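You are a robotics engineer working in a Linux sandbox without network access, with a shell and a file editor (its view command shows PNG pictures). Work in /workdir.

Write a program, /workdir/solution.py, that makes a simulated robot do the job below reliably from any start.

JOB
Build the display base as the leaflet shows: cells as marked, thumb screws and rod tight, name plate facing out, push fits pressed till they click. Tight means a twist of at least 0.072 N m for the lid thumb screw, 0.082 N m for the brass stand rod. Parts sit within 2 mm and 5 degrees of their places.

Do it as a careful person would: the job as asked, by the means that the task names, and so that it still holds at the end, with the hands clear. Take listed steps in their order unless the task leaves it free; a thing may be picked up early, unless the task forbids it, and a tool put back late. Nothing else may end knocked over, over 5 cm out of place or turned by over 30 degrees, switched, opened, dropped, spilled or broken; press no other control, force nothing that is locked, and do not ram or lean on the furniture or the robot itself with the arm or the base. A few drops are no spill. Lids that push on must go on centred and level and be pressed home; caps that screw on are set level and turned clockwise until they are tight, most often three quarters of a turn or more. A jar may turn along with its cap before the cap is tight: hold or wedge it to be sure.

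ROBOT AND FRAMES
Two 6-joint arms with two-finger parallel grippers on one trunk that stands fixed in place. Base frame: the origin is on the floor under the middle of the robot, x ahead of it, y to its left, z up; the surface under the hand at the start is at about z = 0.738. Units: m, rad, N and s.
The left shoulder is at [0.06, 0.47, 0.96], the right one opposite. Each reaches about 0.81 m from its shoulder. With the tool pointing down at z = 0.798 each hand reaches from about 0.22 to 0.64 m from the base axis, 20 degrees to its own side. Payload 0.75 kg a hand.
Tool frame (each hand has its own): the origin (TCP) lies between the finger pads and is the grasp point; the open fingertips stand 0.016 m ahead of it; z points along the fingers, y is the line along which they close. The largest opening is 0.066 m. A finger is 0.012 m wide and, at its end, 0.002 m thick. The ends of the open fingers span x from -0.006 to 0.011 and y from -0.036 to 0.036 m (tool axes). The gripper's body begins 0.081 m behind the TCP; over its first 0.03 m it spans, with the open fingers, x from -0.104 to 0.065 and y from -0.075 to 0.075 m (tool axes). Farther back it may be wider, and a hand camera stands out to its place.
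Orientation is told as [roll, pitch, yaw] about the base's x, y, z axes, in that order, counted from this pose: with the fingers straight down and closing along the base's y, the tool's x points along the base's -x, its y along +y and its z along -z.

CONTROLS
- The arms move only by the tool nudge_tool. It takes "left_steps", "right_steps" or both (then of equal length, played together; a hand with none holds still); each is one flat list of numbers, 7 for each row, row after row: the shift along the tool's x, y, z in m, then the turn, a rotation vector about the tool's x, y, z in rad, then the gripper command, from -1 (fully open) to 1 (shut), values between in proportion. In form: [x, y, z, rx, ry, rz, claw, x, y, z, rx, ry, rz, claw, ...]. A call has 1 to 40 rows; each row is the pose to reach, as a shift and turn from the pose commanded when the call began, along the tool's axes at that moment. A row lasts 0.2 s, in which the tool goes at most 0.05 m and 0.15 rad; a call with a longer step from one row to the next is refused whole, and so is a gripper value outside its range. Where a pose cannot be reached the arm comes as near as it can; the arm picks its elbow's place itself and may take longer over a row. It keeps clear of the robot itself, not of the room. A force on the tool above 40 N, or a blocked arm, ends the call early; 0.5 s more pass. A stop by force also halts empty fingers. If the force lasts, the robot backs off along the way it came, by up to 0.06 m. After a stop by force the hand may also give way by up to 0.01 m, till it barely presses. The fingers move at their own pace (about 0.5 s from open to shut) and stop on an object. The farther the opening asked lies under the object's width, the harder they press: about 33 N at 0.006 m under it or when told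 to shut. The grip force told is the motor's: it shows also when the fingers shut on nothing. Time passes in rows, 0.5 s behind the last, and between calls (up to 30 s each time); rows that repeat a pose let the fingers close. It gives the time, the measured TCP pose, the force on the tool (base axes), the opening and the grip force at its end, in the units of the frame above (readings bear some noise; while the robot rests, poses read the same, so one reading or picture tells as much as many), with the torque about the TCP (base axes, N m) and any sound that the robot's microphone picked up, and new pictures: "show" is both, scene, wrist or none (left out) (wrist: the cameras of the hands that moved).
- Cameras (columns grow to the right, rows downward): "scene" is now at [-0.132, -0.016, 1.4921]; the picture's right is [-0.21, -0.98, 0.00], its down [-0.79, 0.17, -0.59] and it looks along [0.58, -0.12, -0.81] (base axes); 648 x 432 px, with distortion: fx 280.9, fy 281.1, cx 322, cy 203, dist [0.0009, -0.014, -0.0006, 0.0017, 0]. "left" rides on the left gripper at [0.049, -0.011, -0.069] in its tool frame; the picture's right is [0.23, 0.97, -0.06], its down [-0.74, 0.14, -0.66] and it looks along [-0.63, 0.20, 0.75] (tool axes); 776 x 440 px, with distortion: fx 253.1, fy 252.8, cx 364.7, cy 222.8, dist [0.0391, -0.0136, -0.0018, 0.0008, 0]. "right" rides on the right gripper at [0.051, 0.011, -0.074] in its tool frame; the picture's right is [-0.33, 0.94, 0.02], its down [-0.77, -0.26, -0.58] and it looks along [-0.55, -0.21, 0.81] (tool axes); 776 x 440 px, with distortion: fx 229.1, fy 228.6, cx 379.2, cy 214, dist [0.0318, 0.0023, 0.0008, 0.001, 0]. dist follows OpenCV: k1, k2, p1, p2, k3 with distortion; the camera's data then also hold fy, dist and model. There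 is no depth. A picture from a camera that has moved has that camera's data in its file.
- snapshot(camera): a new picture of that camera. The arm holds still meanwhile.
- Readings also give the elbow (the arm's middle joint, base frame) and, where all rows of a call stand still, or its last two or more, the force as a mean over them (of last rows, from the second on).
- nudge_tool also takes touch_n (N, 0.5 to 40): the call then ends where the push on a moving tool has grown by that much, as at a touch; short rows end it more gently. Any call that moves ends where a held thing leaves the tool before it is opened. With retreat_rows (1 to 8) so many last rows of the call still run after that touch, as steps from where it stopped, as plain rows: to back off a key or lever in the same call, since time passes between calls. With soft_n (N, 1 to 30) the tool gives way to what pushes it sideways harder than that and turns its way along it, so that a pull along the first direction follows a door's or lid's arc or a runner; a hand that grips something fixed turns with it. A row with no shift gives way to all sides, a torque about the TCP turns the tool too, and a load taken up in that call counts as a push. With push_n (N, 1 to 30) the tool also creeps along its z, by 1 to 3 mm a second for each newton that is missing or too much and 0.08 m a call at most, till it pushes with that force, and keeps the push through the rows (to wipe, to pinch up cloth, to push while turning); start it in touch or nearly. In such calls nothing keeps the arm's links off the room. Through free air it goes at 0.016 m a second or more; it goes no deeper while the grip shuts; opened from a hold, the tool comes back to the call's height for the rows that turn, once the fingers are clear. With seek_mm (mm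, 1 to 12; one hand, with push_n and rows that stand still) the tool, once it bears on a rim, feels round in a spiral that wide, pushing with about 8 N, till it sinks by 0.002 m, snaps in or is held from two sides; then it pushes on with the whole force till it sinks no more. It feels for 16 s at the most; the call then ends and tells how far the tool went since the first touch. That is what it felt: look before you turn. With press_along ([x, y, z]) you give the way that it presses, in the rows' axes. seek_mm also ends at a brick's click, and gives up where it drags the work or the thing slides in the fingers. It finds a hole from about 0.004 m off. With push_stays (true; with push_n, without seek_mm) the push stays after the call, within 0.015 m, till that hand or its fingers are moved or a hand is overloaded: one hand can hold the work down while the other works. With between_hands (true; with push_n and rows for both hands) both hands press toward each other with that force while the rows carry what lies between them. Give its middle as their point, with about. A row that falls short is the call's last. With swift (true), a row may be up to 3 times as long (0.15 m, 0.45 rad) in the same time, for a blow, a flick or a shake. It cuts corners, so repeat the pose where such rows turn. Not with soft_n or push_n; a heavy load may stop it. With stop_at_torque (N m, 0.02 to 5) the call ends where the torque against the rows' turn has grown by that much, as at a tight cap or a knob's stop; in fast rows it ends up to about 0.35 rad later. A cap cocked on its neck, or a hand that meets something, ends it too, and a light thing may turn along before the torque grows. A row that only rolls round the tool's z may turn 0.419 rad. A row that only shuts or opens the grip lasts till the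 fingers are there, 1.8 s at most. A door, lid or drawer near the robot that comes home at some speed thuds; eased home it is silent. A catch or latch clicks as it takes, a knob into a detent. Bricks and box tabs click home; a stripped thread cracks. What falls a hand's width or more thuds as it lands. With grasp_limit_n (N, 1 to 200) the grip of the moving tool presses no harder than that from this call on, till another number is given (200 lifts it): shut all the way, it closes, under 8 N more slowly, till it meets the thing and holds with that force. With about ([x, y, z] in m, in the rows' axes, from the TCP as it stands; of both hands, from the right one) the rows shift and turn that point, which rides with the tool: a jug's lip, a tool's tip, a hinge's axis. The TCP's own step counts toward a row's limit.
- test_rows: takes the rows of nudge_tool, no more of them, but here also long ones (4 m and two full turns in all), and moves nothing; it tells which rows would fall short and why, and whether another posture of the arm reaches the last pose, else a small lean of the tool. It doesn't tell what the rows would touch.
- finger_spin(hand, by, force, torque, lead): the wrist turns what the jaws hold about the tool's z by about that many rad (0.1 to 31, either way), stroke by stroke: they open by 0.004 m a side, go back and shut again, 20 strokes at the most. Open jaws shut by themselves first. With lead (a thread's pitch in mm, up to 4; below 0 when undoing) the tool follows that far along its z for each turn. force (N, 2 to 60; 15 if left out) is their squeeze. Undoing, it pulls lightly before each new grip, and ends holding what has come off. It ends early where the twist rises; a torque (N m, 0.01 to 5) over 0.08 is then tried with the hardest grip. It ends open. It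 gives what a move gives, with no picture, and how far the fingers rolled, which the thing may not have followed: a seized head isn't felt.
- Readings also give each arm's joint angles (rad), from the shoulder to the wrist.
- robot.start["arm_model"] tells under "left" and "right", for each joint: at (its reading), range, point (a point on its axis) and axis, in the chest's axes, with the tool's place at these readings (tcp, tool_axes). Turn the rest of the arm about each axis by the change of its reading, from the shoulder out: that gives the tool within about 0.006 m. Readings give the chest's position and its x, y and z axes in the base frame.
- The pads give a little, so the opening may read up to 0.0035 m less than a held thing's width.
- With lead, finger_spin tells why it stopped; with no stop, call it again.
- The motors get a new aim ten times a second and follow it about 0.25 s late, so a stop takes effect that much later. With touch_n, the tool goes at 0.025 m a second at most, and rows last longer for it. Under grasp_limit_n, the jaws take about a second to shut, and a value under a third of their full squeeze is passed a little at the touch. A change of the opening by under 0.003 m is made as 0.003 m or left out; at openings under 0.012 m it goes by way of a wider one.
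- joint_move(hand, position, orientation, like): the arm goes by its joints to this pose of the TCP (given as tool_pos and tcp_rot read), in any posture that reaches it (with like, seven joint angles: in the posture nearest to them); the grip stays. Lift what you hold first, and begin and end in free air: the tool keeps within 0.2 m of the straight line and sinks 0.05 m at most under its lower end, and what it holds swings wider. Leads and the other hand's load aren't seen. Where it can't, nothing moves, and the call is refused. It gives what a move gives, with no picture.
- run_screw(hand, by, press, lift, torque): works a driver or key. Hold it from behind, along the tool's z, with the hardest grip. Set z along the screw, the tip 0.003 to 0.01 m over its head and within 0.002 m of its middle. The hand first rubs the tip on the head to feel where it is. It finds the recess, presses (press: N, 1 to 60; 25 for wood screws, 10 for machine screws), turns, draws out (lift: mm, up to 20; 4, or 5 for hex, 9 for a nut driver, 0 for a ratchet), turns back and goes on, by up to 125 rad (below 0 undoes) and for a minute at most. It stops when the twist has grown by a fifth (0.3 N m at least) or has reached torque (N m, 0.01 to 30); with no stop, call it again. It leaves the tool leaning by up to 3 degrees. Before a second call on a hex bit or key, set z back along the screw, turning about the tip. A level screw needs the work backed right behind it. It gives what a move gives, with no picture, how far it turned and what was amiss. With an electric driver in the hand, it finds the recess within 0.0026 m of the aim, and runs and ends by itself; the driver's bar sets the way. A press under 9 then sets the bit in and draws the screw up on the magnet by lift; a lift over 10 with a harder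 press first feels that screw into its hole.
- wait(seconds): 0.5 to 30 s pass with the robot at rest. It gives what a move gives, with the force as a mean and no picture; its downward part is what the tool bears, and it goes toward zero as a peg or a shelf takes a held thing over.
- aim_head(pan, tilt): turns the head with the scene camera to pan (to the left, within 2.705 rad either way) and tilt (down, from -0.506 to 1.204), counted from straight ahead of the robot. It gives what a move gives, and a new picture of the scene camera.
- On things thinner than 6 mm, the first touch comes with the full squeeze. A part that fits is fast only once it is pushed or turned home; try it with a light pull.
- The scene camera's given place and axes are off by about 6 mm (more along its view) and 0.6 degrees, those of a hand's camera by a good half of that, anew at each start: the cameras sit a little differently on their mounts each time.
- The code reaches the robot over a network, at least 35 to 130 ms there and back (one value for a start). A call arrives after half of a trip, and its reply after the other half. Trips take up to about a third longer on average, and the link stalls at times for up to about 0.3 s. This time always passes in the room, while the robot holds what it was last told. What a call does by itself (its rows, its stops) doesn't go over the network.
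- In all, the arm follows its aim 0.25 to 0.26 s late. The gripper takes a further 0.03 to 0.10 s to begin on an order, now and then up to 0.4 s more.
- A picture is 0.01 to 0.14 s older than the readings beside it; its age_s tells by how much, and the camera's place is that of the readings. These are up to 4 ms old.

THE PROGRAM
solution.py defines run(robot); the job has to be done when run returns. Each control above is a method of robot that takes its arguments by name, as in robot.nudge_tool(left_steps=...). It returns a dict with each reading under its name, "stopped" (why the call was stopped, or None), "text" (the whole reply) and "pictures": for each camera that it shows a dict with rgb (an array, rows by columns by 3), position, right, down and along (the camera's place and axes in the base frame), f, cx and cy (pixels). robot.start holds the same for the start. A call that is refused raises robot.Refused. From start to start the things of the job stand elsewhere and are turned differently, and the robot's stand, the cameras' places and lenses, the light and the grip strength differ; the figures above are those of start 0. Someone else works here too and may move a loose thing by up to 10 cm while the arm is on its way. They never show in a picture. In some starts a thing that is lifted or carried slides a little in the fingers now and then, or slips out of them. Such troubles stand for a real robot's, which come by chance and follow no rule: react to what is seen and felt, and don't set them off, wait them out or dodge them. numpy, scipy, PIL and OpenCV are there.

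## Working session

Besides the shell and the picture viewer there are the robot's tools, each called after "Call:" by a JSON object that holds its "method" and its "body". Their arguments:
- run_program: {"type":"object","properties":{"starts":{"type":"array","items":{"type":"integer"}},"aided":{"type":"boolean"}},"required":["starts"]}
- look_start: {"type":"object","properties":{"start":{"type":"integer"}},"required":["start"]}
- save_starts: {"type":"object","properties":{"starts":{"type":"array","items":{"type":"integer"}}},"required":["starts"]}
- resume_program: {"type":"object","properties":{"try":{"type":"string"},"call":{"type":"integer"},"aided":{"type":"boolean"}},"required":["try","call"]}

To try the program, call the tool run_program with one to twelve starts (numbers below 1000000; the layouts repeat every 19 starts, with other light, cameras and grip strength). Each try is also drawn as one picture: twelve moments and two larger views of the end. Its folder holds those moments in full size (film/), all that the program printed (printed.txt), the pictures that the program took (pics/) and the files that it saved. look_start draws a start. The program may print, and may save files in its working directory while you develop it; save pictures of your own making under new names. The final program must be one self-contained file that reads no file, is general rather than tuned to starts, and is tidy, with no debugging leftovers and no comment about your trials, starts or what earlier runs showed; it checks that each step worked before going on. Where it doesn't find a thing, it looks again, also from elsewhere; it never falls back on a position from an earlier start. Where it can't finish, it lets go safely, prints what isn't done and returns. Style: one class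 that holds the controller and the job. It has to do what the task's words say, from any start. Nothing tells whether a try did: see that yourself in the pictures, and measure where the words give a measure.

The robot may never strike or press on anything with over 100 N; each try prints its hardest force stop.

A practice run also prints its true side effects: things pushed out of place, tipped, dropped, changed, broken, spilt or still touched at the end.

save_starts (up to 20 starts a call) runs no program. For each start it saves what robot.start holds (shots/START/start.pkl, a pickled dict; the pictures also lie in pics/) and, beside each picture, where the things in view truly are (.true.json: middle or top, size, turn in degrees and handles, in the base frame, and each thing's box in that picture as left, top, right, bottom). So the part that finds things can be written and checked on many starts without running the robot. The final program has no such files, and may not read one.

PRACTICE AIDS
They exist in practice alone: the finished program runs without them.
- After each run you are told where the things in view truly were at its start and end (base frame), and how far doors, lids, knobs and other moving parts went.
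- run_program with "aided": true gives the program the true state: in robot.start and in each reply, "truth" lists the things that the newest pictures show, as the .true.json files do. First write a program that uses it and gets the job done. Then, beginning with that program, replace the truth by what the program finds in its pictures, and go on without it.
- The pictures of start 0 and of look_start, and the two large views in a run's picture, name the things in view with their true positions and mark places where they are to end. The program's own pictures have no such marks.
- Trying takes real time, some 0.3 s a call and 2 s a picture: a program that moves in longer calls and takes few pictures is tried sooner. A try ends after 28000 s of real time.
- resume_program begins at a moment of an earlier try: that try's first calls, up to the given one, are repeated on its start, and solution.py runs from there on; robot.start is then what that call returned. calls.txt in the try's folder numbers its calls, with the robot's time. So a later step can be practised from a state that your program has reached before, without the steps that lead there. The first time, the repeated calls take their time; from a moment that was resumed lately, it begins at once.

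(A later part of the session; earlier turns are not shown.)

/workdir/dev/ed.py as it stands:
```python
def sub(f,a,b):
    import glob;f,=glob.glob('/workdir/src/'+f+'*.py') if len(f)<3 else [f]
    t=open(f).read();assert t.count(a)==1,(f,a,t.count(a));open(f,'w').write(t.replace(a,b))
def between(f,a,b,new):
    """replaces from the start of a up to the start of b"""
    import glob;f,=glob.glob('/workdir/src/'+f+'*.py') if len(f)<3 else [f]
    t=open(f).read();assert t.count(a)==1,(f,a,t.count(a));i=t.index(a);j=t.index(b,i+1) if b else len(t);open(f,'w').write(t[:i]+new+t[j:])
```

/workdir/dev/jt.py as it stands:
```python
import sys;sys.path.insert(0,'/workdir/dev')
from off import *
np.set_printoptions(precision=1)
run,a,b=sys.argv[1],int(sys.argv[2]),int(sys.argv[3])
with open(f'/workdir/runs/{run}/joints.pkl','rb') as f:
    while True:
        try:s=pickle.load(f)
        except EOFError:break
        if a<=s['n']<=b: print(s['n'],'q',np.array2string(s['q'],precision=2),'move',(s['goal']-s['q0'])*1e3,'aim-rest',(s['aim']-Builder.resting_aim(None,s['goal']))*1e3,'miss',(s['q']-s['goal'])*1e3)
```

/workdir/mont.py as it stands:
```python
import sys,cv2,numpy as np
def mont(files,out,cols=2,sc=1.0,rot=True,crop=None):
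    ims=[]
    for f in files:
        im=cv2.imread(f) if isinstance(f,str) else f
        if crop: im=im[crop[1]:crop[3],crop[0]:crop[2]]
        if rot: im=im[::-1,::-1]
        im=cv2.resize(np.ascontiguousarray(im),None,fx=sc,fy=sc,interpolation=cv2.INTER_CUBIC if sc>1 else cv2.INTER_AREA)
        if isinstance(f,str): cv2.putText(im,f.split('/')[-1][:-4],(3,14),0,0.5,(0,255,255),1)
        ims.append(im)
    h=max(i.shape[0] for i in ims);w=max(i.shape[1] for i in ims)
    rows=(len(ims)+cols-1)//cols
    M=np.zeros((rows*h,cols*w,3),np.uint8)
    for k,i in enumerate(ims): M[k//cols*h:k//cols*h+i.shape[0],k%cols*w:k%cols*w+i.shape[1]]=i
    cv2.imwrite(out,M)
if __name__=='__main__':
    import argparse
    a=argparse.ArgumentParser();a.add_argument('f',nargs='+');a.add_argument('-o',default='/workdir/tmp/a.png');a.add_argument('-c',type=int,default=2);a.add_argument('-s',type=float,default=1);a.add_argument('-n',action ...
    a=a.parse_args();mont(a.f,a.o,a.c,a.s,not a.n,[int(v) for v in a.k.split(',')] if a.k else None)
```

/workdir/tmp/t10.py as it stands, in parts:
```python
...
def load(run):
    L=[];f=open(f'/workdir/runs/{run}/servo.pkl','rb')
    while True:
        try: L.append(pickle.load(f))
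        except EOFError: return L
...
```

```bash
cd /workdir && cp -r src tmp/src_039 && PYTHONPATH=dev python -c "
from ed import *
sub('m','(0.24, 0.55, 1.03), \"right\": (0.24, -0.62, 1.03)','(0.24, 0.44, 1.03), \"right\": (0.24, -0.52, 1.03)')
"; awk -F'[][]' '$2>=565 && $2<=660' runs/039_start42/log.txt | grep -v "observe mat" | cut -c1-230
```

```text
[565] >> press_home 11 [-0.4  0.8 -2.8 -0.1  0.2 -0.2] w 1.8 F [-0.5 -1.3 16.7] 
[566] >> press 1 [-0.2  0.3 -2.7 -0.2  0.1  0.1] w 1.8 F [-0.2  0.4 -1. ] 
[567] observe box 0.67 399 [-0.3  0.2  0.2] [ 0.5 -0.1 -0.2]
[567] held plate 0.81 74 [-0.1 -0.  -0.1 -0.2 -0.1  0. ] crop 115
[567] ENTERED True [-0.   0.2 -2.2 -0.3 -0.1 -0.1] TRUE [-35.7 -38.3  44. ] yaw -93.0 tilt 1 box [0.43, -0.177] -92.0
[568] grip 13.0 -> 12.8 0.1
[569] follow r 6 to [-37.7 -40.2  92.6] miss [-0.2 -0.1 -0.  -0.1 -0.  -0.1] F [-0.4  0.4 -4.2]
[570] grip 50.0 -> 49.7 0.1
[571] observe box 0.76 669 [-1.1  0.1 -0.2] [-0.3 -0.2  0.1]
[572] follow r 17 to [-38.9 -64.7 100. ] miss [ 0.3 -0.4  0.1 -0.3  0.   0.2] F [0.2 1.2 2.6]
[573] observe box 0.79 844 [0.9 1.1 0.2] [ 0.6 -0.2  0. ]
[573] fit plate 0.88 162 [ 0.2  0.1 -1.4 -0.4  0.2 -0.2] crop 116
[573] SEATED True [ 0.2  0.1 -0.6] tilt 0.4 TRUE [-35.7 -38.3  44. ] yaw -93.0 tilt 0 box [0.43, -0.177] -92.0
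[573] ===== 12 rod t 2328 sim 1171
[573] ROUTE rod True cpu 10
[573] PICK rod left cost 1.97 True [ 0.   0.  47.7] 9.0 tilt [-45, -45] at [-328.7   48.     2.1]
[574] follow r 22 to [ 446.6 -186.6  283.3] miss [-1.   1.   0.3  0.1 -0.4  0.3] F [ 2.4 -3.   1.7]
[575] follow l 23 to [-332.1   47.5  102.1] miss [-1.1  0.3 -0.5  0.1 -0.1  0.1] F [0.7 0.5 2.5]
[576] fit rod 0.95 171 [-0.2 -1.1  0.   0.4 -0.1 -0. ] crop 117
[577] follow l 6 to [-330.8   47.    75.2] miss [ 0.2 -0.2 -0.4  0.1 -0.2 -0.2] F [-3.5  3.1  2. ]
[578] follow l 5 to [-330.7   48.4   57.7] miss [ 0.4  1.2  0.1  0.2  0.  -0.1] F [-3.2  1.7  2.8]
[579] follow l 1 to [-331.4   47.2   56.4] miss [-0.4 -0.1 -0.6 -0.1  0.2  0. ] F [-0.3  0.  -0.2]
[580] fit rod 0.94 306 [-0.7 -0.1  0.3  0.3 -0.5 -0. ] crop 118
[581] grip 0.0 -> 10.1 32.1
[582] follow l 7 to [-330.7   49.1  100.2] miss [ 0.8  1.3 -1.7 -0.  -0.1 -0.1] F [ 5.  -1.6 -4.9]
[583] held rod 0.79 146 [-0.1 -0.5 -0.1 -0.4 -0.4  0.4] crop 119
[583] SETBACK the left arm can't reach that far travel<insert<place<build
[583] ENTERED False [-328.9   51.9   25.6    0.9   -0.7  -11.9] TRUE [-329.2   58.5  109. ] yaw -90.0 tilt 1 box [0.43, -0.177] -92.0
[584] follow l 6 to [-331.    48.3  132.2] miss [-0.5 -1.2 -3.9 -0.4  0.3 -0. ] F [ 0.8 -0.7 -6. ]
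[585] follow l 15 to [-331.    50.2   96.3] miss [-0.3  0.6 -0.5  0.1  0.2 -0.1] F [-10.    2.9  -0.4]
[586] held rod 0.92 153 [ 0.   0.2 -0.2  0.4 -0.2 -0.4] crop 120
[587] follow l 4 to [-330.8   49.8   82.9] miss [-0.   0.3  1.2 -0.1  0.2 -0.2] F [2.1 0.  1.5]
[588] follow l 7 to [-331.9   50.2   57.4] miss [-1.2  0.8  2.2 -0.1 -0.3  0.1] F [-2.7  2.2  4.7]
[589] >> press 0 [-330.9   50.   -17.9    1.1   -0.2  -71.6] w 10.3 F [ 1.7 -1.1 -0.3] 
[590] grip 16.3 -> 16.3 0.1
[591] follow l 6 to [-331.7   50.5   91.8] miss [ 0.1  0.2 -1.  -0.1  0.2  0.1] F [ 1.2 -0.7 -3.3]
[592] follow l 15 to [-312.2   56.   141.1] miss [-0.6 -0.3 -2.3 -0.2  0.2  0.3] F [ 4.4 -2.5 -2.9]
[594] follow l 22 to [-349.4   54.3  142.5] miss [ 0.6  0.4 -0.4  0.  -0.  -0.1] F [ 0.9 -0.7  0.1]
[596] follow l 22 to [-348.1   40.2  151.1] miss [ 0.6  0.  -0.8  0.   0.1  0.2] F [ 9.1 -5.2  0.1]
[597] SEARCH 3 [('rod', -329, 48, 66)]
[597] ===== 12 rod t 2388 sim 1230
[597] ROUTE rod True cpu 10
[597] PICK rod left cost 1.99 True [ 0.   0.  47.7] 9.0 tilt [-45, -45] at [-329.5   48.1    2.4]
[598] follow l 36 to [-332.4   49.1  103. ] miss [-1.  -0.1  0.1  0.1 -0.1  0.2] F [1.8 0.6 1.8]
[599] fit rod 0.85 163 [-0.5 -1.4  0.1 -0.  -0.6 -0.1] crop 121
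[600] follow l 6 to [-332.    49.8   75.3] miss [-0.2 -0.  -0.6  0.1  0.1 -0.1] F [-8.   3.3  1.8]
[601] follow l 5 to [-331.6   49.7   58.6] miss [ 0.2 -0.2  0.7  0.2 -0.  -0.1] F [-6.8  2.3  2.9]
[602] fit rod 0.93 302 [-0.2  0.   0.4 -0.2 -0.3 -0. ] crop 122
[603] grip 0.0 -> 10.1 32.8
[604] follow l 7 to [-331.7   50.9  102. ] miss [-0.2  0.8 -1.6 -0.1  0.3 -0.1] F [ 1.2 -0.5 -4.8]
[605] held rod 0.77 150 [-0.  -0.2 -0.2  0.1  0.  -0.1] crop 123
[606] follow l 20 to [ -1.1  -0.5 130.3] miss [-0.6  1.  -0.7  0.   0.2 -0.1] F [-0.2 -1.   1.2]
[607] observe box 0.83 322 [-0.1 -0.8 -0.1] [-0.3 -0.1  0.1]
[607] held rod 0.76 146 [ 0.2  0.   0.1 -0.2 -0.3  0.2] crop 124
[608] follow l 6 to [ -0.4  -2.6 100.8] miss [-0.2  0.6 -6.3 -0.2  0.1 -0.1] F [ 6.5 -9.4  4.5]
[609] follow l 3 to [ -1.8  -4.  101. ] miss [-1.7 -0.9 -6.1 -0.4  0.7  0. ] F [  6.9 -12.5  -4.6]
[610] observe box 0.84 504 [-0.6 -0.1 -0.1] [-0.7  0.  -0.2]
[610] held rod 0.76 143 [-0.2 -0.1 -0.1 -0.2  0.3  0.2] crop 125
[611] follow l 7 to [-5.6 -5.1 97.5] miss [-0.5  0.7 -4.6 -0.4  0.8 -0.2] F [  5.2 -10.4  -3.7]
[612] follow l 3 to [-6.3 -5.8 99.7] miss [-1.1  0.1 -2.4 -0.1  0.5  0.2] F [  8.2 -12.8  -4.4]
[613] follow l 2 to [ -3.9  -5.4 104.7] miss [ 1.3  0.4  2.5  0.2 -0.3  0.1] F [ 0.4 -1.3 -4.2]
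[614] follow l 4 to [-4.9 -4.1 99.6] miss [ 0.2  1.8  1.4  0.1 -0.3  0.1] F [ 1.7 -1.8  5.8]
[615] >> rub 2 [-2.3 -0.7 20.4  3.9 -6.5  0.2] w 10.1 F [  7.4 -10.4  -3.8] 
[616] >> rub 2 [-3.  -1.3 14.2 -0.3  0.7  0.1] w 10.1 F [-4.7  9.9 -0.5] 
[616] >> above [-3.  -1.3 14.2 -0.3  0.7  0.1] w 10.1 F [-4.7  9.9 -0.5] 
[616] SETBACK the left arm can't reach that far slide<lower<drag_in<thread_in<insert<place<build
[616] ENTERED False [-3.  -1.3 14.2 -0.3  0.7  0.1] TRUE [ -2.   -1.1 100. ] yaw -83.0 tilt 1 box [0.43, -0.177] -92.0
[617] follow l 6 to [ -1.9  -4.2 136.7] miss [ 1.1 -0.1 10.4  0.3 -0.6  0.1] F [ 5.1 -9.2 -2.2]
[618] follow l 25 to [-330.1   47.    96.8] miss [-1.7 -0.3 -1.7 -0.1  0.1  0.5] F [-2.3  0.6  0.8]
[619] held rod 0.83 152 [ 0.5  0.2 -0.7  0.5 -3.  -0.4] crop 126
[620] follow l 5 to [-327.4   46.3   82.5] miss [ 1.4 -1.3 -0.8 -0.3 -0.  -0.2] F [ 1.7 -2.7 -0.3]
[621] follow l 1 to [-329.4   46.2   84.1] miss [-0.7 -1.3  0.1 -0.3  0.1  0.2] F [ 3.6 -5.4 -2.6]
[622] follow l 7 to [-337.4   60.4   66.5] miss [-8.6 12.8  9.6  1.4 -0.   1.1] F [1.  1.9 5.3]
[623] >> press 0 [-335.9   61.2  -14.3   -0.2   -1.2  116.2] w 10.3 F [-1.5 -0.5 -2.7] 
[624] grip 16.3 -> 16.5 0.0
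[625] TEXT heard: thud
[625] follow l 6 to [-336.7   59.8   99.5] miss [ 1.1  1.   1.2  0.1 -0.4 -0.1] F [ 2.1 -2.7 -3.9]
[626] follow l 17 to [-350.8   64.2  144.1] miss [ 0.  -0.2  0.6  0.   0.2 -0. ] F [ 5.  -1.9 -1. ]
[628] follow l 25 to [-357.1   61.3  149.1] miss [ 0.3  1.2 -0.  -0.1 -0.2  0.1] F [-1.4  0.6  0.4]
[630] follow l 23 to [-325.6   32.8  148.9] miss [ 0.8 -0.7  0.2 -0.   0.1  0.1] F [ 6.5 -6.7 -0.8]
[631] SEARCH 3 []
[632] follow l 14 to [-83.2 -48.2 157. ] miss [ 0.2  0.7  0.5 -0.1  0.   0.1] F [ 1.1 -2.5  1.9]
[633] observe box 0.90 725 [ 0.6 -0.3 -0. ] [-0.1 -0.2  0.1]
[634] follow l 39 to [-74.9  20.2 123.7] miss [-0.6 -0.6 -1.8 -0.1  0.1  0.2] F [ 6.5 -9.5 -2.6]
[635] observe box 0.91 560 [ 0.1 -0.6  0. ] [ 0.1 -0.1 -0.1]
[636] follow l 11 to [ -76.5 -122.6  141.3] miss [-1.4 -1.6 -1.7 -0.4  0.2 -0.2] F [ 0.9 -2.7 -3.5]
[637] observe box 0.83 455 [-0.1  1.2  0.1] [ 0.7 -0.3  0. ]
[638] follow l 19 to [-183.9 -111.5  144.5] miss [ 1.3  0.6  0.8 -0.  -0.  -0.1] F [-6.3 10.7 -1.3]
[639] observe box 0.77 153 [0. 0. 0.] [0. 0. 0.]
[640] follow l 11 to [-355.  -100.9  148. ] miss [-0.8 -0.2  0.7 -0.2  0.2 -0. ] F [ 5.5 -5.5 -0.9]
[642] follow l 21 to [-406.5  -30.8  151.9] miss [-0.7  0.2 -0.1 -0.3  0.2  0.3] F [ 3.5 -3.  -1.8]
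[644] follow l 20 to [-307.2   34.5  145.6] miss [ 0.1  0.1  0.  -0.2 -0.   0.2] F [-3.9  4.   0.8]
[646] follow l 10 to [-169.9   48.8  158.6] miss [-0.1 -0.8 -0.2  0.1  0.3 -0.1] F [-6.3  7.9 -0.6]
[647] observe box 0.88 488 [ 0.4 -0.4 -0. ] [-0.5 -0.2  0. ]
[648] follow l 11 to [-101.9  -75.3  133.3] miss [-0.   1.4  0.1  0.1  0.1  0.1] F [ 2.9 -8.8 -2.9]
[649] observe box 0.84 753 [-0.6  0.3  0.1] [-0.1 -0.5  0. ]
[649] SEARCH 9 []
[650] follow l 37 to [-720.5 -242.5  283.2] miss [ 0.6  0.9  0.2 -0.  -0.   0. ] F [3.  1.6 0.7]
[651] follow r 19 to [ 68.5  11.8 137.7] miss [-0.5 -0.4  0.6 -0.3  0.1 -0.3] F [-6.  -2.3  0.5]
[652] observe box 0.93 694 [ 0.5  0.  -0. ] [-0.2 -0.1 -0. ]
[653] follow r 18 to [  6.3  98.2 142.9] miss [-0.9 -0.3 -1.3 -0.  -0.  -0.1] F [-7.7 -5.9 -1.2]
[654] observe box 0.92 498 [ 0.4 -0.4 -0. ] [-0.7 -0.2  0. ]
[655] follow r 17 to [  15.9 -130.6  141.5] miss [-0.7 -0.3  0.6  0.3 -0.   0.1] F [ 2.9  5.7 -0.4]
[656] observe box 0.77 469 [-0.6  0.6  0. ] [ 1.2 -0.8  0.1]
[657] follow r 13 to [ 192.5 -161.1  132. ] miss [ 0.4  0.5 -0.1 -0.1 -0.1  0.1] F [ 2.6  3.1 -0.2]
[659] follow r 29 to [322.6 -83.7 143.2] miss [-1.4 -0.   0.1 -0.2 -0.1  0.1] F [-5.3  0.4 -0.4]
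```

```bash
cd /workdir && cat tmp/u4.py; cat dev/off.py; python dev/jt.py 039_start42 605 617 | cut -c1-200; grep -h "PICK rod" runs/03[3-9]*/log.txt /dev/null -H | sed 's/runs.//;s/.log.txt//' | cut -c1-150
```

```text
import sys;sys.path.insert(0,'/workdir/dev')
from off import *
def desc(b,p,plan): return f"{plan.arm.hand[0]}{plan.cost:.1f}"+','.join(f"{round(math.asin(b.grasp_pose(plan.grasp,S,0)[2,0])/DEG):+d}" for S in (plan.start,plan.end))
for st in map(int,sys.argv[1:]):
    b,V,P=gt(st);b.parts=P;t=time.time();out=[]
    for a in b.arms.values(): a.fix=np.eye(4)
    for p in P: p.step=None
    for step in STEPS:
        s=''
        for k in range(4):
            c=[(pl.cost,i,pl,p) for i,p in enumerate(b.loose(step.kind)) if (pl:=b.route(p,b.goal(step)))]
            if not c: s+='NONE';p=(b.loose(step.kind)+[None])[0];break
            _,_,pl,p=min(c);s+=desc(b,p,pl)
            if pl.final: break
            s+='>';p.pose=pl.end
        if p: p.pose=b.goal(step);p.step=step
        out.append(step.kind[:2]+':'+s)
    print(st,*out,'%.0fs'%(time.time()-t),flush=True)
"""offline helpers"""
import sys;sys.path.insert(0,'/workdir/dev');sys.path.insert(0,'/workdir')
from mock import *
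from mont import mont
m=module()
globals().update({k:v for k,v in vars(m).items() if k[0]!='_'})
U=np.array([1e3,1e3,1e3,57.3,57.3,57.3])
def crop(v,c,half,things=(),others=(),size=300,gamma=1,label='',upright=True):
    """crop round the world point c, half in m"""
    u=project(v,c);h=half*v.f[0]/apply(inv(v.pose),c)[2];k=size/(2*h)
    d=unit(project(v,c+1e-3*UP)-u) if upright else np.array([0,1.])
    R=np.array([[-d[1],d[0]],[-d[0],-d[1]]])
    A=np.c_[k*R,size/2-k*R@u]
    im=cv2.warpAffine(v.rgb[...,::-1].astype(np.float32),A,(size,size),flags=cv2.INTER_CUBIC)
    im=(255*(im.clip(0,255)/255)**gamma).astype(np.uint8)
    if things:
        for p in visible_edges(v,things,others,max(1.2,6/k)).pixel@A[:,:2].T+A[:,2]: cv2.circle(im,tuple(int(round(x*8)) for x in p),5,(0,255,0),-1,cv2.LINE_AA,3)
    cv2.putText(im,label,(3,13),0,.45,(0,255,255),1)
    return im
def show(ims,cols=4): mont(ims,'/workdir/tmp/a.png',cols,rot=False)
def centre(p): return apply(p.pose,(p.model.low+p.model.high)/2)
def near(V,c,n): return sorted([v for v in V if at_pixels(v.valid,project(v,c)) and cast(v.cover,v.pose[:3,3],unit(c-v.pose[:3,3])[None])[3][0]<0],key=lambda v:norm(v.pose[:3,3]-c))[:n]
def gt(st):
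    b,V,P,s=layout(m,st)
    for p,(k,T) in zip(P,pickle.load(open('/workdir/tmp/gt.pkl','rb'))[0][st]): p.pose=T;p.relays=0
    return b,V,P
def state(run,n):
    b=Builder.__new__(Builder);d=pickle.load(open(f'/workdir/runs/{run}/state_{n}.pkl','rb'));d.pop('_truth');vars(b).update(d)
    bp,mp=b.box.pose,b.mat.pose;b.set_scale(b.scale);b.box.pose,b.mat.pose=bp,mp
    for p in b.parts: p.model=solid(PART_SHAPES[p.kind],b.scale);p.relays=getattr(p,"relays",0);p.twists=getattr(p,"twists",[])
    return b
def seen(run,n):
    """a saved picture with the things as they were believed"""
    d=pickle.load(open(f'/workdir/runs/{run}/v/{n:04d}.pkl','rb'));v=Record(**d['view']);v.rgb=cv2.imread(f'/workdir/runs/{run}/v/{n:04d}.jpg')[...,::-1].astype(np.float32);v.log=np.log(v.rgb+12)
    v.valid=np.unpackbits(v.valid)[:v.rgb[...,0].size].reshape(v.rgb.shape[:2]).astype(bool);v.cover=fingers_at(v.tool,v.width);v.n=n
    v.things=[Record(kind=k,pose=T,held=h,placed=pl,model=solid({'mat':mat_shapes,'box':box_shapes}.get(k,lambda:PART_SHAPES[k])(),d['scale'])) for k,T,h,pl in d['things']];return v
def searched(run,n):
    b=state(run,f's{n}');V=pickle.load(open(f'/workdir/runs/{run}/views_{n}.pkl','rb'))
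    for v in V: v.rgb=v.rgb.astype(np.float32);v.log=np.log(v.rgb+12);v.arm=b.arms[v.arm]
    return b,V
606 q [-1.05  1.17  0.43 -0.03  0.71 -0.  ] move [ -677.8   248.7  -595.9   727.1  -717.  -1964.5] aim-rest [ 2.7 18.1 -7.  -2.5 -3.9  3.6] miss [ 2.   5.1 -9.  -2.4  6.3  5.9]
608 q [-1.06  1.2   0.46 -0.03  0.66 -0.01] move [ -5.7  20.7  35.4   7.3 -50.5 -13.2] aim-rest [-2.7 15.8  7.   2.5 -5.5 -3.6] miss [ 1.6 12.4 -5.1 -4.5 -4.2  4.3]
609 q [-1.06  1.19  0.47 -0.02  0.66 -0.01] move [ -1.6 -12.4   5.1   4.5   4.2  -4.3] aim-rest [ -3.8 -18.1  10.2   5.4   3.8  -6.3] miss [-0.   4.1  6.1  1.3  2.9 -0.5]
611 q [-1.05  1.06  0.82 -0.07  0.32  0.04] move [   2.5 -145.5  363.9  -49.1 -370.3   50.5] aim-rest [  1.5 -17.7   7.   -2.   -4.    2.5] miss [  1.9  13.8 -20.6  -1.9  23.2   5.6]
612 q [-1.06  1.05  0.84 -0.05  0.3   0.02] move [ -1.9 -13.8  20.6   1.9 -23.2  -5.6] aim-rest [ -3.7 -21.9  10.7   3.2  -7.5  -4.4] miss [ -0.5   1.7   0.8  15.2   4.4 -14.2]
613 q [-1.06  1.05  0.83 -0.07  0.29  0.03] move [  0.5  -1.7  -0.8 -15.2  -4.4  14.2] aim-rest [  0.3 -23.   -7.   -1.2 -10.    0.2] miss [-0.8  0.2 -5.3  3.7 -1.9 -5. ]
614 q [-1.05  1.05  0.83 -0.07  0.28  0.04] move [ 0.9  6.3  6.2 -5.4 -5.4  6.7] aim-rest [ 1.  17.4  9.7 -3.7 -8.2  3.7] miss [ 2.2  1.7 -5.6 -3.7 -1.1  2.1]
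617 q [-1.06  1.15  0.43 -0.02  0.73 -0.02] move [ -0.5 -26.3 -64.2   3.4  90.5  -4.6] aim-rest [ -3.4 -20.9  -6.1  -0.5   3.8  -0.7] miss [ -1.  -12.6  -4.1   0.2   4.5  -2.9]
034_start19:[756] PICK rod left cost 1.14 True [ 0.   0.  48.9] 9.0 tilt [-37, -38] at [-337.    47.1    2.8]
034_start20:[490] PICK rod left cost 1.4 True [ 0.   0.  49.3] 9.0 tilt [-45, -45] at [-329.6   23.4    0.4]
034_start22:[353] PICK rod left cost 2.33 True [ 0.   0.  47.6] 9.0 tilt [-52, -52] at [-328.6   48.1    1.8]
034_start22:[394] PICK rod right cost 2.92 True [ 0.   0.  47.6] 3.5 tilt [10, -75] at [11.  29.9 25.5]
034_start27:[720] PICK rod right cost 2.11 True [ 0.   0.  46.7] 9.0 tilt [-52, -52] at [-321.    45.3    1.5]
034_start29:[361] PICK rod left cost 1.92 True [ 0.   0.  46.8] 9.0 tilt [-52, -52] at [-323.5   46.8    1.2]
034_start30:[467] PICK rod left cost 0.71 True [ 0.   0.  46.5] 9.0 tilt [-30, -30] at [-323.    45.4    0.1]
034_start34:[543] PICK rod left cost 0.44 True [ 0.   0.  46.4] 9.0 tilt [-23, -22] at [-326.5   44.     1.2]
034_start34:[600] PICK rod right cost 5.34 False [ 0.  0. 65.] 2.0 tilt [15, 15] at [-50.2   1.   25.3]
035_start19:[466] PICK rod left cost 1.1 True [ 0.   0.  48.8] 9.0 tilt [-37, -38] at [-337.4   50.4    2.1]
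035_start20:[524] PICK rod left cost 1.03 True [ 0.   0.  49.3] 9.0 tilt [-37, -38] at [-327.3   26.     0.6]
035_start22:[377] PICK rod left cost 2.41 True [ 0.   0.  47.6] 9.0 tilt [-52, -52] at [-331.7   54.7    0.6]
035_start30:[436] PICK rod left cost 0.45 True [ 0.   0.  46.6] 9.0 tilt [-23, -22] at [-321.2   47.1    2.6]
035_start30:[465] PICK rod left cost 0.45 True [ 0.   0.  46.6] 9.0 tilt [-23, -22] at [-321.6   45.8    2.7]
035_start32:[387] PICK rod left cost 0.34 True [ 0.   0.  62.8] 9.0 tilt [-15, -15] at [-339.7   54.     1.6]
035_start33:[513] PICK rod left cost 0.98 True [ 0.   0.  47.4] 9.0 tilt [-35, -38] at [-321.4   66.5    1.6]
035_start33:[516] PICK rod left cost 6.24 False [ 0.   0.  66.4] 2.0 tilt [-18, 7] at [-301.1   54.6   37.3]
035_start33:[528] PICK rod left cost 4.88 False [ 0.   0.  42.7] 2.0 tilt [7, 0] at [-305.5   68.    12.6]
035_start33:[544] PICK rod left cost 3.29 True [  0.    0.  104.4] 3.5 tilt [15, -75] at [-120.9   60.5    4.7]
035_start34:[484] PICK rod left cost 0.35 True [ 0.   0.  46.4] 9.0 tilt [-15, -15] at [-315.    55.5    2.4]
036_start21:[740] PICK rod left cost 0.45 True [ 0.   0.  47.1] 9.0 tilt [-22, -22] at [-323.4   47.5    2.5]
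036_start24:[742] PICK rod left cost 0.45 True [ 0.   0.  47.9] 9.0 tilt [-22, -22] at [-332.4   48.7    2.4]
036_start25:[584] PICK rod right cost 2.28 True [ 0.   0.  78.7] 9.0 tilt [-53, -52] at [-320.5   48.7    2.6]
036_start31:[615] PICK rod left cost 0.96 True [ 0.   0.  47.8] 9.0 tilt [-30, -30] at [-328.9   49.3    1.5]
036_start31:[648] PICK rod left cost 1.03 True [ 0.   0.  47.8] 9.0 tilt [-37, -38] at [-329.6   49.     0.7]
036_start36:[603] PICK rod left cost 1.39 True [ 0.   0.  48.7] 9.0 tilt [-45, -45] at [-333.9   46.9    1.7]
036_start37:[609] PICK rod left cost 1.02 True [ 0.   0.  47.1] 9.0 tilt [-37, -38] at [-325.8   46.5    2.6]
036_start38:[626] PICK rod left cost 1.11 True [ 0.   0.  48.8] 9.0 tilt [-37, -38] at [-336.6   49.5    1.8]
037_start24:[75] PICK rod left cost 0.66 True [ 0.   0.  47.9] 9.0 tilt [-22, -22] at [-331.3   48.     2.5]
037_start36:[88] PICK rod left cost 1.4 True [ 0.   0.  48.6] 9.0 tilt [-45, -45] at [-335.5   47.9    1.3]
039_start39:[714] PICK rod left cost 1.4 True [ 0.   0.  49.2] 9.0 tilt [-45, -45] at [-328.5   25.9    0.8]
039_start42:[573] PICK rod left cost 1.97 True [ 0.   0.  47.7] 9.0 tilt [-45, -45] at [-328.7   48.     2.1]
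039_start42:[597] PICK rod left cost 1.99 True [ 0.   0.  47.7] 9.0 tilt [-45, -45] at [-329.5   48.1    2.4]
039_start42:[850] PICK rod left cost 4.52 False [ 0.   0.  42.9] 2.0 tilt [13, 15] at [-179.5  -51.     6.2]
039_start42:[853] PICK rod left cost 4.33 False [ 0.   0.  42.9] 2.0 tilt [15, 15] at [-199.6  -17.1    5.2]
039_start42:[865] PICK rod right cost 0.37 True [ 0.   0.  47.7] 9.0 tilt [9, -22] at [-279.7 -234.2   24.3]
039_start45:[649] PICK rod left cost 0.71 True [ 0.   0.  48.9] 9.0 tilt [-30, -30] at [-338.6   49.2    2.3]
039_start46:[704] PICK rod right cost 2.18 True [ 0.   0.  60.7] 9.0 tilt [-53, -52] at [-323.3   46.9    2.4]
039_start47:[615] PICK rod left cost 0.24 True [ 0.   0.  46.4] 3.5 tilt [-7, -7] at [-320.7   46.8    1.8]
039_start51:[590] PICK rod left cost 0.34 True [ 0.   0.  62.8] 9.0 tilt [-15, -15] at [-334.7   47.6    1.9]
039_start52:[612] PICK rod left cost 0.98 True [ 0.   0.  47.4] 9.0 tilt [-35, -38] at [-319.9   64.7    2.4]
039_start52:[615] PICK rod left cost 5.52 False [  0.    0.  104.3] 3.5 tilt [-10, -8] at [-306.1   61.4   -7.6]
039_start52:[641] PICK rod left cost 4.92 False [ 0.   0.  42.7] 2.0 tilt [1, 0] at [-222.    14.7    7.6]
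039_start52:[660] PICK rod left cost 2.13 True [ 0.   0.  47.4] 3.5 tilt [30, -60] at [-117.7   63.3    7. ]
```

View /workdir/runs/039_start42/film.png

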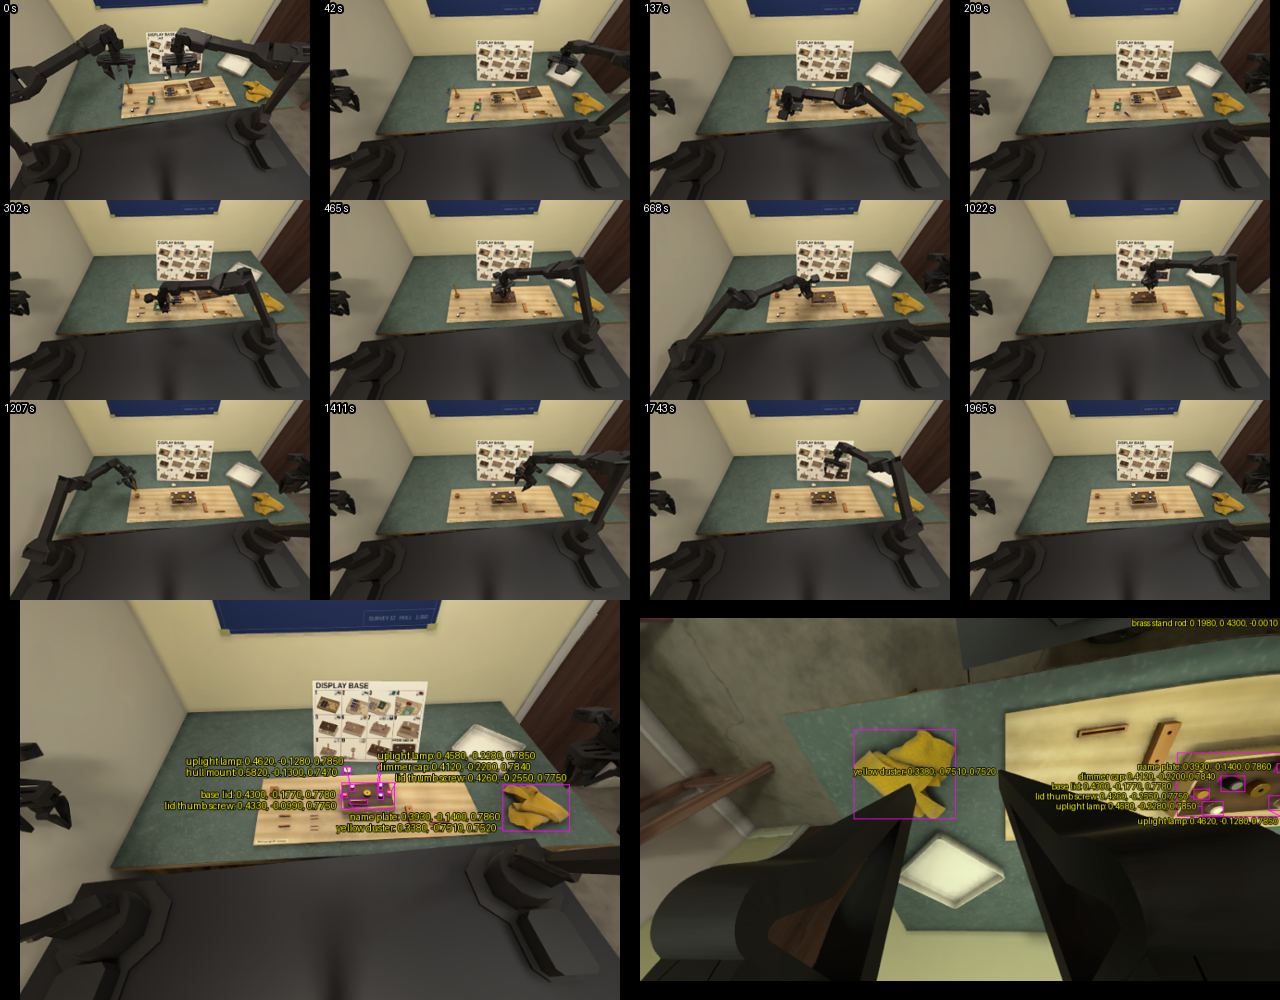

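```bash
cd /workdir && awk -F'[][]' '$2>=612 && $2<=675' runs/039_start52/log.txt | grep -v "observe " | cut -c1-190; grep -h "rod" runs/039_start52/printed.txt | head -3; python - <<'E'
import json,glob
for f in glob.glob('/workdir/shots/14/pics/*scene*.true.json')+glob.glob('/workdir/shots/1/pics/*scene*.true.json'):
    d=json.load(open(f));d=d if isinstance(d,list) else d.get('things',d)
    for t in d:
        if 'rod' in t['name']: print(t)
E
```

```text
[612] fit plate 0.83 151 [-0.3  0.9 -2.  -1.2  0.1  0.1] crop 117
[612] SEATED True [-0.4  0.7 -1.1] tilt 1.2 TRUE [-35.3 -37.6  43. ] yaw -91.0 tilt 0 box [0.468, -0.099] -91.0
[612] ===== 12 rod t 2497 sim 1270
[612] PICK rod left cost 0.98 True [ 0.   0.  47.4] 9.0 tilt [-35, -38] at [-319.9   64.7    2.4]
[613] follow r 26 to [ 519.4 -256.   282.2] miss [-0.   0.7 -0.8  0.  -0.2  0.2] F [ 3.3 -3.2  1.4]
[614] follow l 22 to [-318.5   64.5  102.3] miss [ 0.9 -1.4 -0.5 -0.1  0.2 -0.3] F [ 0.7 -0.5  2.3]
[615] fit rod 0.14 179 [16.5 11.1  0.1  2.2 -3.   2. ] crop 118
[615] MOVED rod [ 15.1  57.1 -70.1 -83.6 -17.5 -19.5]
[615] REPLAN
[615] PICK rod left cost 5.52 False [  0.    0.  104.3] 3.5 tilt [-10, -8] at [-306.1   61.4   -7.6]
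[616] follow l 12 to [-305.   166.4   54.9] miss [ 0.5 -0.7 -0.8 -0.1 -0.1 -0.1] F [-11.2   4.1   1.5]
[617] fit rod 0.85 100 [ 1.2  4.1  0.5 -0.  -0.   1.8] crop 119
[617] MOVED rod [ 1.2  4.1  0.5 -0.  -0.   1.8]
[618] follow l 6 to [-305.8  172.8   29.9] miss [-0.3  1.6  0.8  0.5 -0.   0.2] F [-11.3   4.1   1.5]
[619] follow l 1 to [-306.7  170.9   27.4] miss [-1.1 -0.3 -2.2 -0.   0.3  0.1] F [10.  -3.7 -1.4]
[620] follow l 1 to [-305.3  170.4   27.3] miss [ 0.3 -0.7 -0.3 -0.1 -0.1 -0.3] F [ 6.7 -3.  -1.4]
[621] follow l 5 to [-305.   170.7   11.3] miss [ 0.6 -0.5  0.2 -0.1 -0.2 -0.2] F [-9.8  4.9  2.2]
[622] follow l 1 to [-305.4  171.2   11.6] miss [ 0.2  0.   0.2 -0.  -0.1  0.3] F [-0.5  0.7 -1.1]
[623] fit rod 0.70 209 [-0.   0.3  0.  -0.7 -0.   0.1] crop 120
[624] grip 0.0 -> 10.2 32.7
[625] follow l 7 to [-305.2  173.2   58.4] miss [ 0.1  2.   1.9  0.5 -0.  -0.1] F [11.9 -5.5 -3.5]
[626] held rod 0.83 104 [ -4.3  -0.7 -10.2  -0.2  11.   -0.8] crop 121
[626] SETBACK the left arm can't reach that far travel<put_down<fetch<place<build
[627] follow l 6 to [-305.5  172.8   90.7] miss [-0.3 -0.4 -2.7  0.   0.   0.2] F [ 2.9 -2.1 -4.2]
[628] follow l 13 to [-155.4   87.5   55.9] miss [-1.7 -0.  -2.2  0.1  0.4 -0.3] F [ 8.4 -7.6 -3.2]
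[629] held rod 0.84 104 [-0.1  0.1  0.2  0.1 -0.3  0.2] crop 122
[630] follow l 4 to [-153.1   87.    42. ] miss [ 0.7 -0.5 -1.1 -0.1 -0.1 -0. ] F [-5.3  3.5  0.1]
[631] follow l 7 to [-152.8   87.8   18.5] miss [ 0.9  0.3  1.9  0.1 -0.1 -0.2] F [-8.2  5.5  4.7]
[632] >> press 0 [-151.6   89.1    2. ] w 10.2 F [-0.4  0.  -1.2]
[633] grip 19.2 -> 19.2 0.0
[634] follow l 6 to [-151.3   89.    55.2] miss [ 1.5  1.2  1.6  0.4 -0.3  0. ] F [ 5.3 -3.7 -4. ]
[635] follow l 28 to [-197.4   22.9  142.3] miss [ 0.2 -0.4 -0.9  0.  -0.   0. ] F [ 4.5 -3.1 -2.6]
[638] follow l 43 to [-213.9   58.4  147.4] miss [ 0.7  0.6 -0.3  0.1 -0.2 -0. ] F [ 1.5 -0.8  1.7]
[640] follow l 15 to [-189.4   34.8  151. ] miss [-0.  -0.1 -1.  -0.4 -0.1 -0.2] F [ 9.1 -6.9 -0.7]
[641] SEARCH 3 [('rod', -177, 59, 6)]
[641] ===== 12 rod t 2556 sim 1338
[641] ROUTE rod True cpu 5
[641] PICK rod left cost 4.92 False [ 0.   0.  42.7] 2.0 tilt [1, 0] at [-222.    14.7    7.6]
[642] follow l 29 to [-187.4   46.9   65.1] miss [ 0.9 -0.4 -0.6  0.3 -0.4 -0. ] F [-10.4   7.4   0.8]
[643] fit rod 0.80 191 [ 0.1 -0.   0.1  0.5 -0.5  0.2] crop 123
[644] follow l 6 to [-189.4   45.6   34.2] miss [-1.1 -1.5 -4.3 -0.3  0.4 -0.2] F [-3.8  2.9  2.2]
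[645] follow l 3 to [-186.    48.9   42.6] miss [ 2.3  1.8  4.1  0.5 -0.5  0.2] F [ 12.1 -10.5  -3.6]
[646] follow l 3 to [-189.8   46.    33.8] miss [-1.5 -1.2 -4.7 -0.3  0.3  0.1] F [ 3.5 -2.6  0.1]
[647] follow l 4 to [-186.4   47.3   21. ] miss [ 1.9  0.2  0.4  0.  -0.1 -0.4] F [ 3.1 -2.5  0.5]
[648] follow l 1 to [-187.8   46.1   20.8] miss [ 0.4 -1.  -0.2 -0.3 -0.2 -0.2] F [ 6.8 -5.5 -2.3]
[649] fit rod 0.71 435 [ 0.  -0.   0.2  0.1 -0.1 -0.1] crop 124
[650] grip 0.0 -> 10.2 33.8
[651] follow l 7 to [-190.4   44.9   63.1] miss [-0.9 -0.5 -2.7 -0.1  0.2  0.2] F [ 1.9 -1.5 -4.1]
[652] held rod 0.91 234 [ 1.3 -0.2 -0.5  0.   0.1 -0.2] crop 125
[653] follow l 25 to [-164.1   56.8   56.7] miss [-0.5 -1.1 -2.  -0.1  0.3 -0.3] F [  9.6 -10.3  -2.9]
[654] held rod 0.93 232 [ 0.1 -0.1 -0.4 -0.  -0.1  0.1] crop 126
[655] follow l 4 to [-164.    56.7   41.7] miss [-0.3 -1.3 -1.7 -0.3  0.2  0.1] F [-6.7  6.7  0.8]
[656] follow l 1 to [-162.7   58.7   42.7] miss [ 1.   0.8  0.6  0.3 -0.4  0.1] F [ 1.2 -0.2 -1.6]
[657] follow l 7 to [-163.5   59.2   19.6] miss [ 0.3  1.3  2.7  0.2 -0.2  0.3] F [-3.7  3.6  2.3]
[658] >> press 0 [-159.5   63.4    4.1] w 10.2 F [-0.8  1.6  0.5]
[659] grip 19.2 -> 19.2 0.5
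[660] follow l 6 to [-163.1   59.6   55.4] miss [ 0.5  0.3  0.9  0.2 -0.1  0.2] F [ 1.9 -0.2 -4.3]
[660] ROUTE rod True cpu 7
[660] PICK rod left cost 2.13 True [ 0.   0.  47.4] 3.5 tilt [30, -60] at [-117.7   63.3    7. ]
[661] follow l 13 to [-175.    61.8   59.9] miss [-0.3 -1.3 -0.8  0.   0.2 -0.2] F [ 1.2 -0.4  1.9]
[662] fit rod 0.83 188 [ 0.1  4.4 -0.1  0.  -0.1 -0.2] crop 127
[662] MOVED rod [ 0.1  4.4 -0.1  0.  -0.1 -0.2]
[663] follow l 6 to [-173.9   66.5   32.9] miss [ 0.8 -1.  -0.7 -0.   0.  -0.4] F [-7.5  4.5  2.5]
[664] follow l 1 to [-174.8   68.6   32.6] miss [-0.2  1.2  0.1  0.3 -0.1  0.2] F [ 5.8 -3.2 -0.8]
[665] follow l 1 to [-175.5   66.8   31.2] miss [-0.8 -0.6 -1.5 -0.2  0.1  0.1] F [ 0.5 -0.4 -1.5]
[666] follow l 4 to [-174.8   66.6   15.6] miss [-0.1 -0.9 -0.  -0.1 -0.  -0. ] F [-6.7  3.9  2.9]
[667] follow l 1 to [-174.4   66.9   15.6] miss [ 0.3 -0.5 -0.1  0.1 -0.1 -0.4] F [ 0.4 -0.5 -0.3]
[668] fit rod 0.61 385 [-0.  -0.   0.  -0.  -0.  -0.1] crop 128
[669] grip 0.0 -> 10.2 33.2
[670] follow l 7 to [-174.9   67.6   59.2] miss [-0.5  0.7 -1.5  0.1 -0.   0.1] F [ 2.6 -2.6 -5.4]
[671] held rod 0.93 171 [-0.5 -0.1  0.1  0.1 -0.1 -0.2] crop 129
[672] follow l 33 to [-10.9  -3.5 126. ] miss [-1.2 -1.8 -5.6 -0.4  0.4 -0.3] F [-2.8  2.9  1.4]
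[673] held rod 0.86 173 [ 0.6 -0.1 -0.1 -0.3 -1.6  0.5] crop 130
[674] follow l 5 to [-10.7  -0.7 108.8] miss [ 0.2  0.1  0.4  0.3 -0.   0.2] F [-4.6  4.6  1.4]
[675] held rod 0.92 168 [-0.4  0.   0.1  0.1  0.9 -0.2] crop 131
{'name': 'brass stand rod', 'centre': [0.534, 0.219, 0.809], 'size': [0.011, 0.011, 0.127], 'yaw': 8.0, 'tilt': 3, 'foot_top_z': [0.745, 0.872], 'box': [126, 193, 146, 223]}
{'name': 'brass stand rod', 'centre': [0.486, 0.216, 0.809], 'size': [0.012, 0.012, 0.132], 'yaw': -72.0, 'tilt': 0, 'foot_top_z': [0.743, 0.875], 'box': [176, 192, 194, 225]}
```

```bash
cd /workdir && cat dev/fv.py dev/sv.py; grep -h "SETBACK" runs/039_start{45,46,47,51,52}/log.txt | cut -c1-200
```

```text
import sys;sys.path.insert(0,'/workdir/dev')
from off import *
ims=[]
for a in sys.argv[1:]:
    r,n=a.split(':');n=max(k for k in (int(os.path.basename(f)[:4]) for f in glob.glob(f'/workdir/runs/{r}/v/*.pkl')) if k<=int(n));v=seen(r,n);im=(255*(v.rgb[...,::-1]/255)**.8).astype(np.uint8).copy()
    for p in visible_edges(v,[(t.model,t.pose) for t in v.things],(),6).pixel: cv2.circle(im,tuple(int(x*8) for x in p),5,(0,255,0),-1,cv2.LINE_AA,3)
    ims.append(im)
show(ims,2)
"""sv.py RUN half-mm calls... : crops round the fingertips, bare and with the believed edges"""
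import sys;sys.path.insert(0,'/workdir/dev')
from off import *
half=float(sys.argv[2])*MM;A=[];B=[]
for n in sys.argv[3:]:
    run=sys.argv[1]
    if ':' in n: r,n=n.split(':');run=run+'_start'+r
    n=max(k for k in (int(os.path.basename(f)[:4]) for f in glob.glob(f'/workdir/runs/{run}/v/*.pkl')) if k<=int(n))
    v=seen(run,n);c=apply(v.tool,TIP);size=min(330,1500//min(len(sys.argv)-3,6))
    for t in v.things:
        if t.held and t.kind=='rod': c=t.pose[:3,3]
    A.append(crop(v,c,half,size=size,gamma=.75,label=run[9:]+':'+str(n)));B.append(crop(v,c,half,[(t.model,t.pose) for t in v.things],size=size,gamma=.75))
show(A if os.environ.get('BARE') else A+B,min(len(A),6))
[642] SETBACK the plate does not sit in its place place<build
[937] SETBACK the mount does not find its seat insert<place<build
[520] SETBACK the fingers missed the cap pick<fetch<place<build
[626] SETBACK the cap does not find its seat insert<place<build
[666] SETBACK the cap has shifted in the fingers check_hold<insert<place<build
[270] SETBACK the left arm was stopped in row 4 (left hand): the force on the tool passed its limit at 40 N (the readings are from after the stop); the commanded pose is now the measured one halted<se
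[364] SETBACK the right arm was stopped in row 10 (right hand): the held thing left the tool; the commanded pose is now the measured one halted<send<bear<twist<stroke<tighten<fasten<build
[316] SETBACK the right arm can't reach that far slide<lower<drag_in<thread_in<insert<place<build
[626] SETBACK the left arm can't reach that far travel<put_down<fetch<place<build
```

```bash
cd /workdir && grep -H "thud" runs/03[4-9]*/log.txt | cut -c1-120; ls -d runs/*start14 runs/*start33 runs/*start52; python - <<'E'
import cv2,glob,numpy as np
rows=[]
for r in ('039_start52','035_start33'):
    fs=sorted(glob.glob(f'/workdir/runs/{r}/film/*.png'));ims=[]
    for f in fs[1:]:
        im=cv2.imread(f);h,w=im.shape[:2];c=cv2.resize(im[int(h*.36):int(h*.6),int(w*.26):int(w*.42)],(130,130),interpolation=cv2.INTER_CUBIC);cv2.putText(c,f.split('_')[-1][:-4],(2,12),0,.45,(0,255,255));ims.append(c)
    rows.append(np.hstack(ims))
cv2.imwrite('/workdir/tmp/a.png',np.vstack(rows))
E
```

```text
runs/039_start42/log.txt:[625] TEXT heard: thud
runs/012_start14
runs/034_start33
runs/035_start33
runs/039_start52
```

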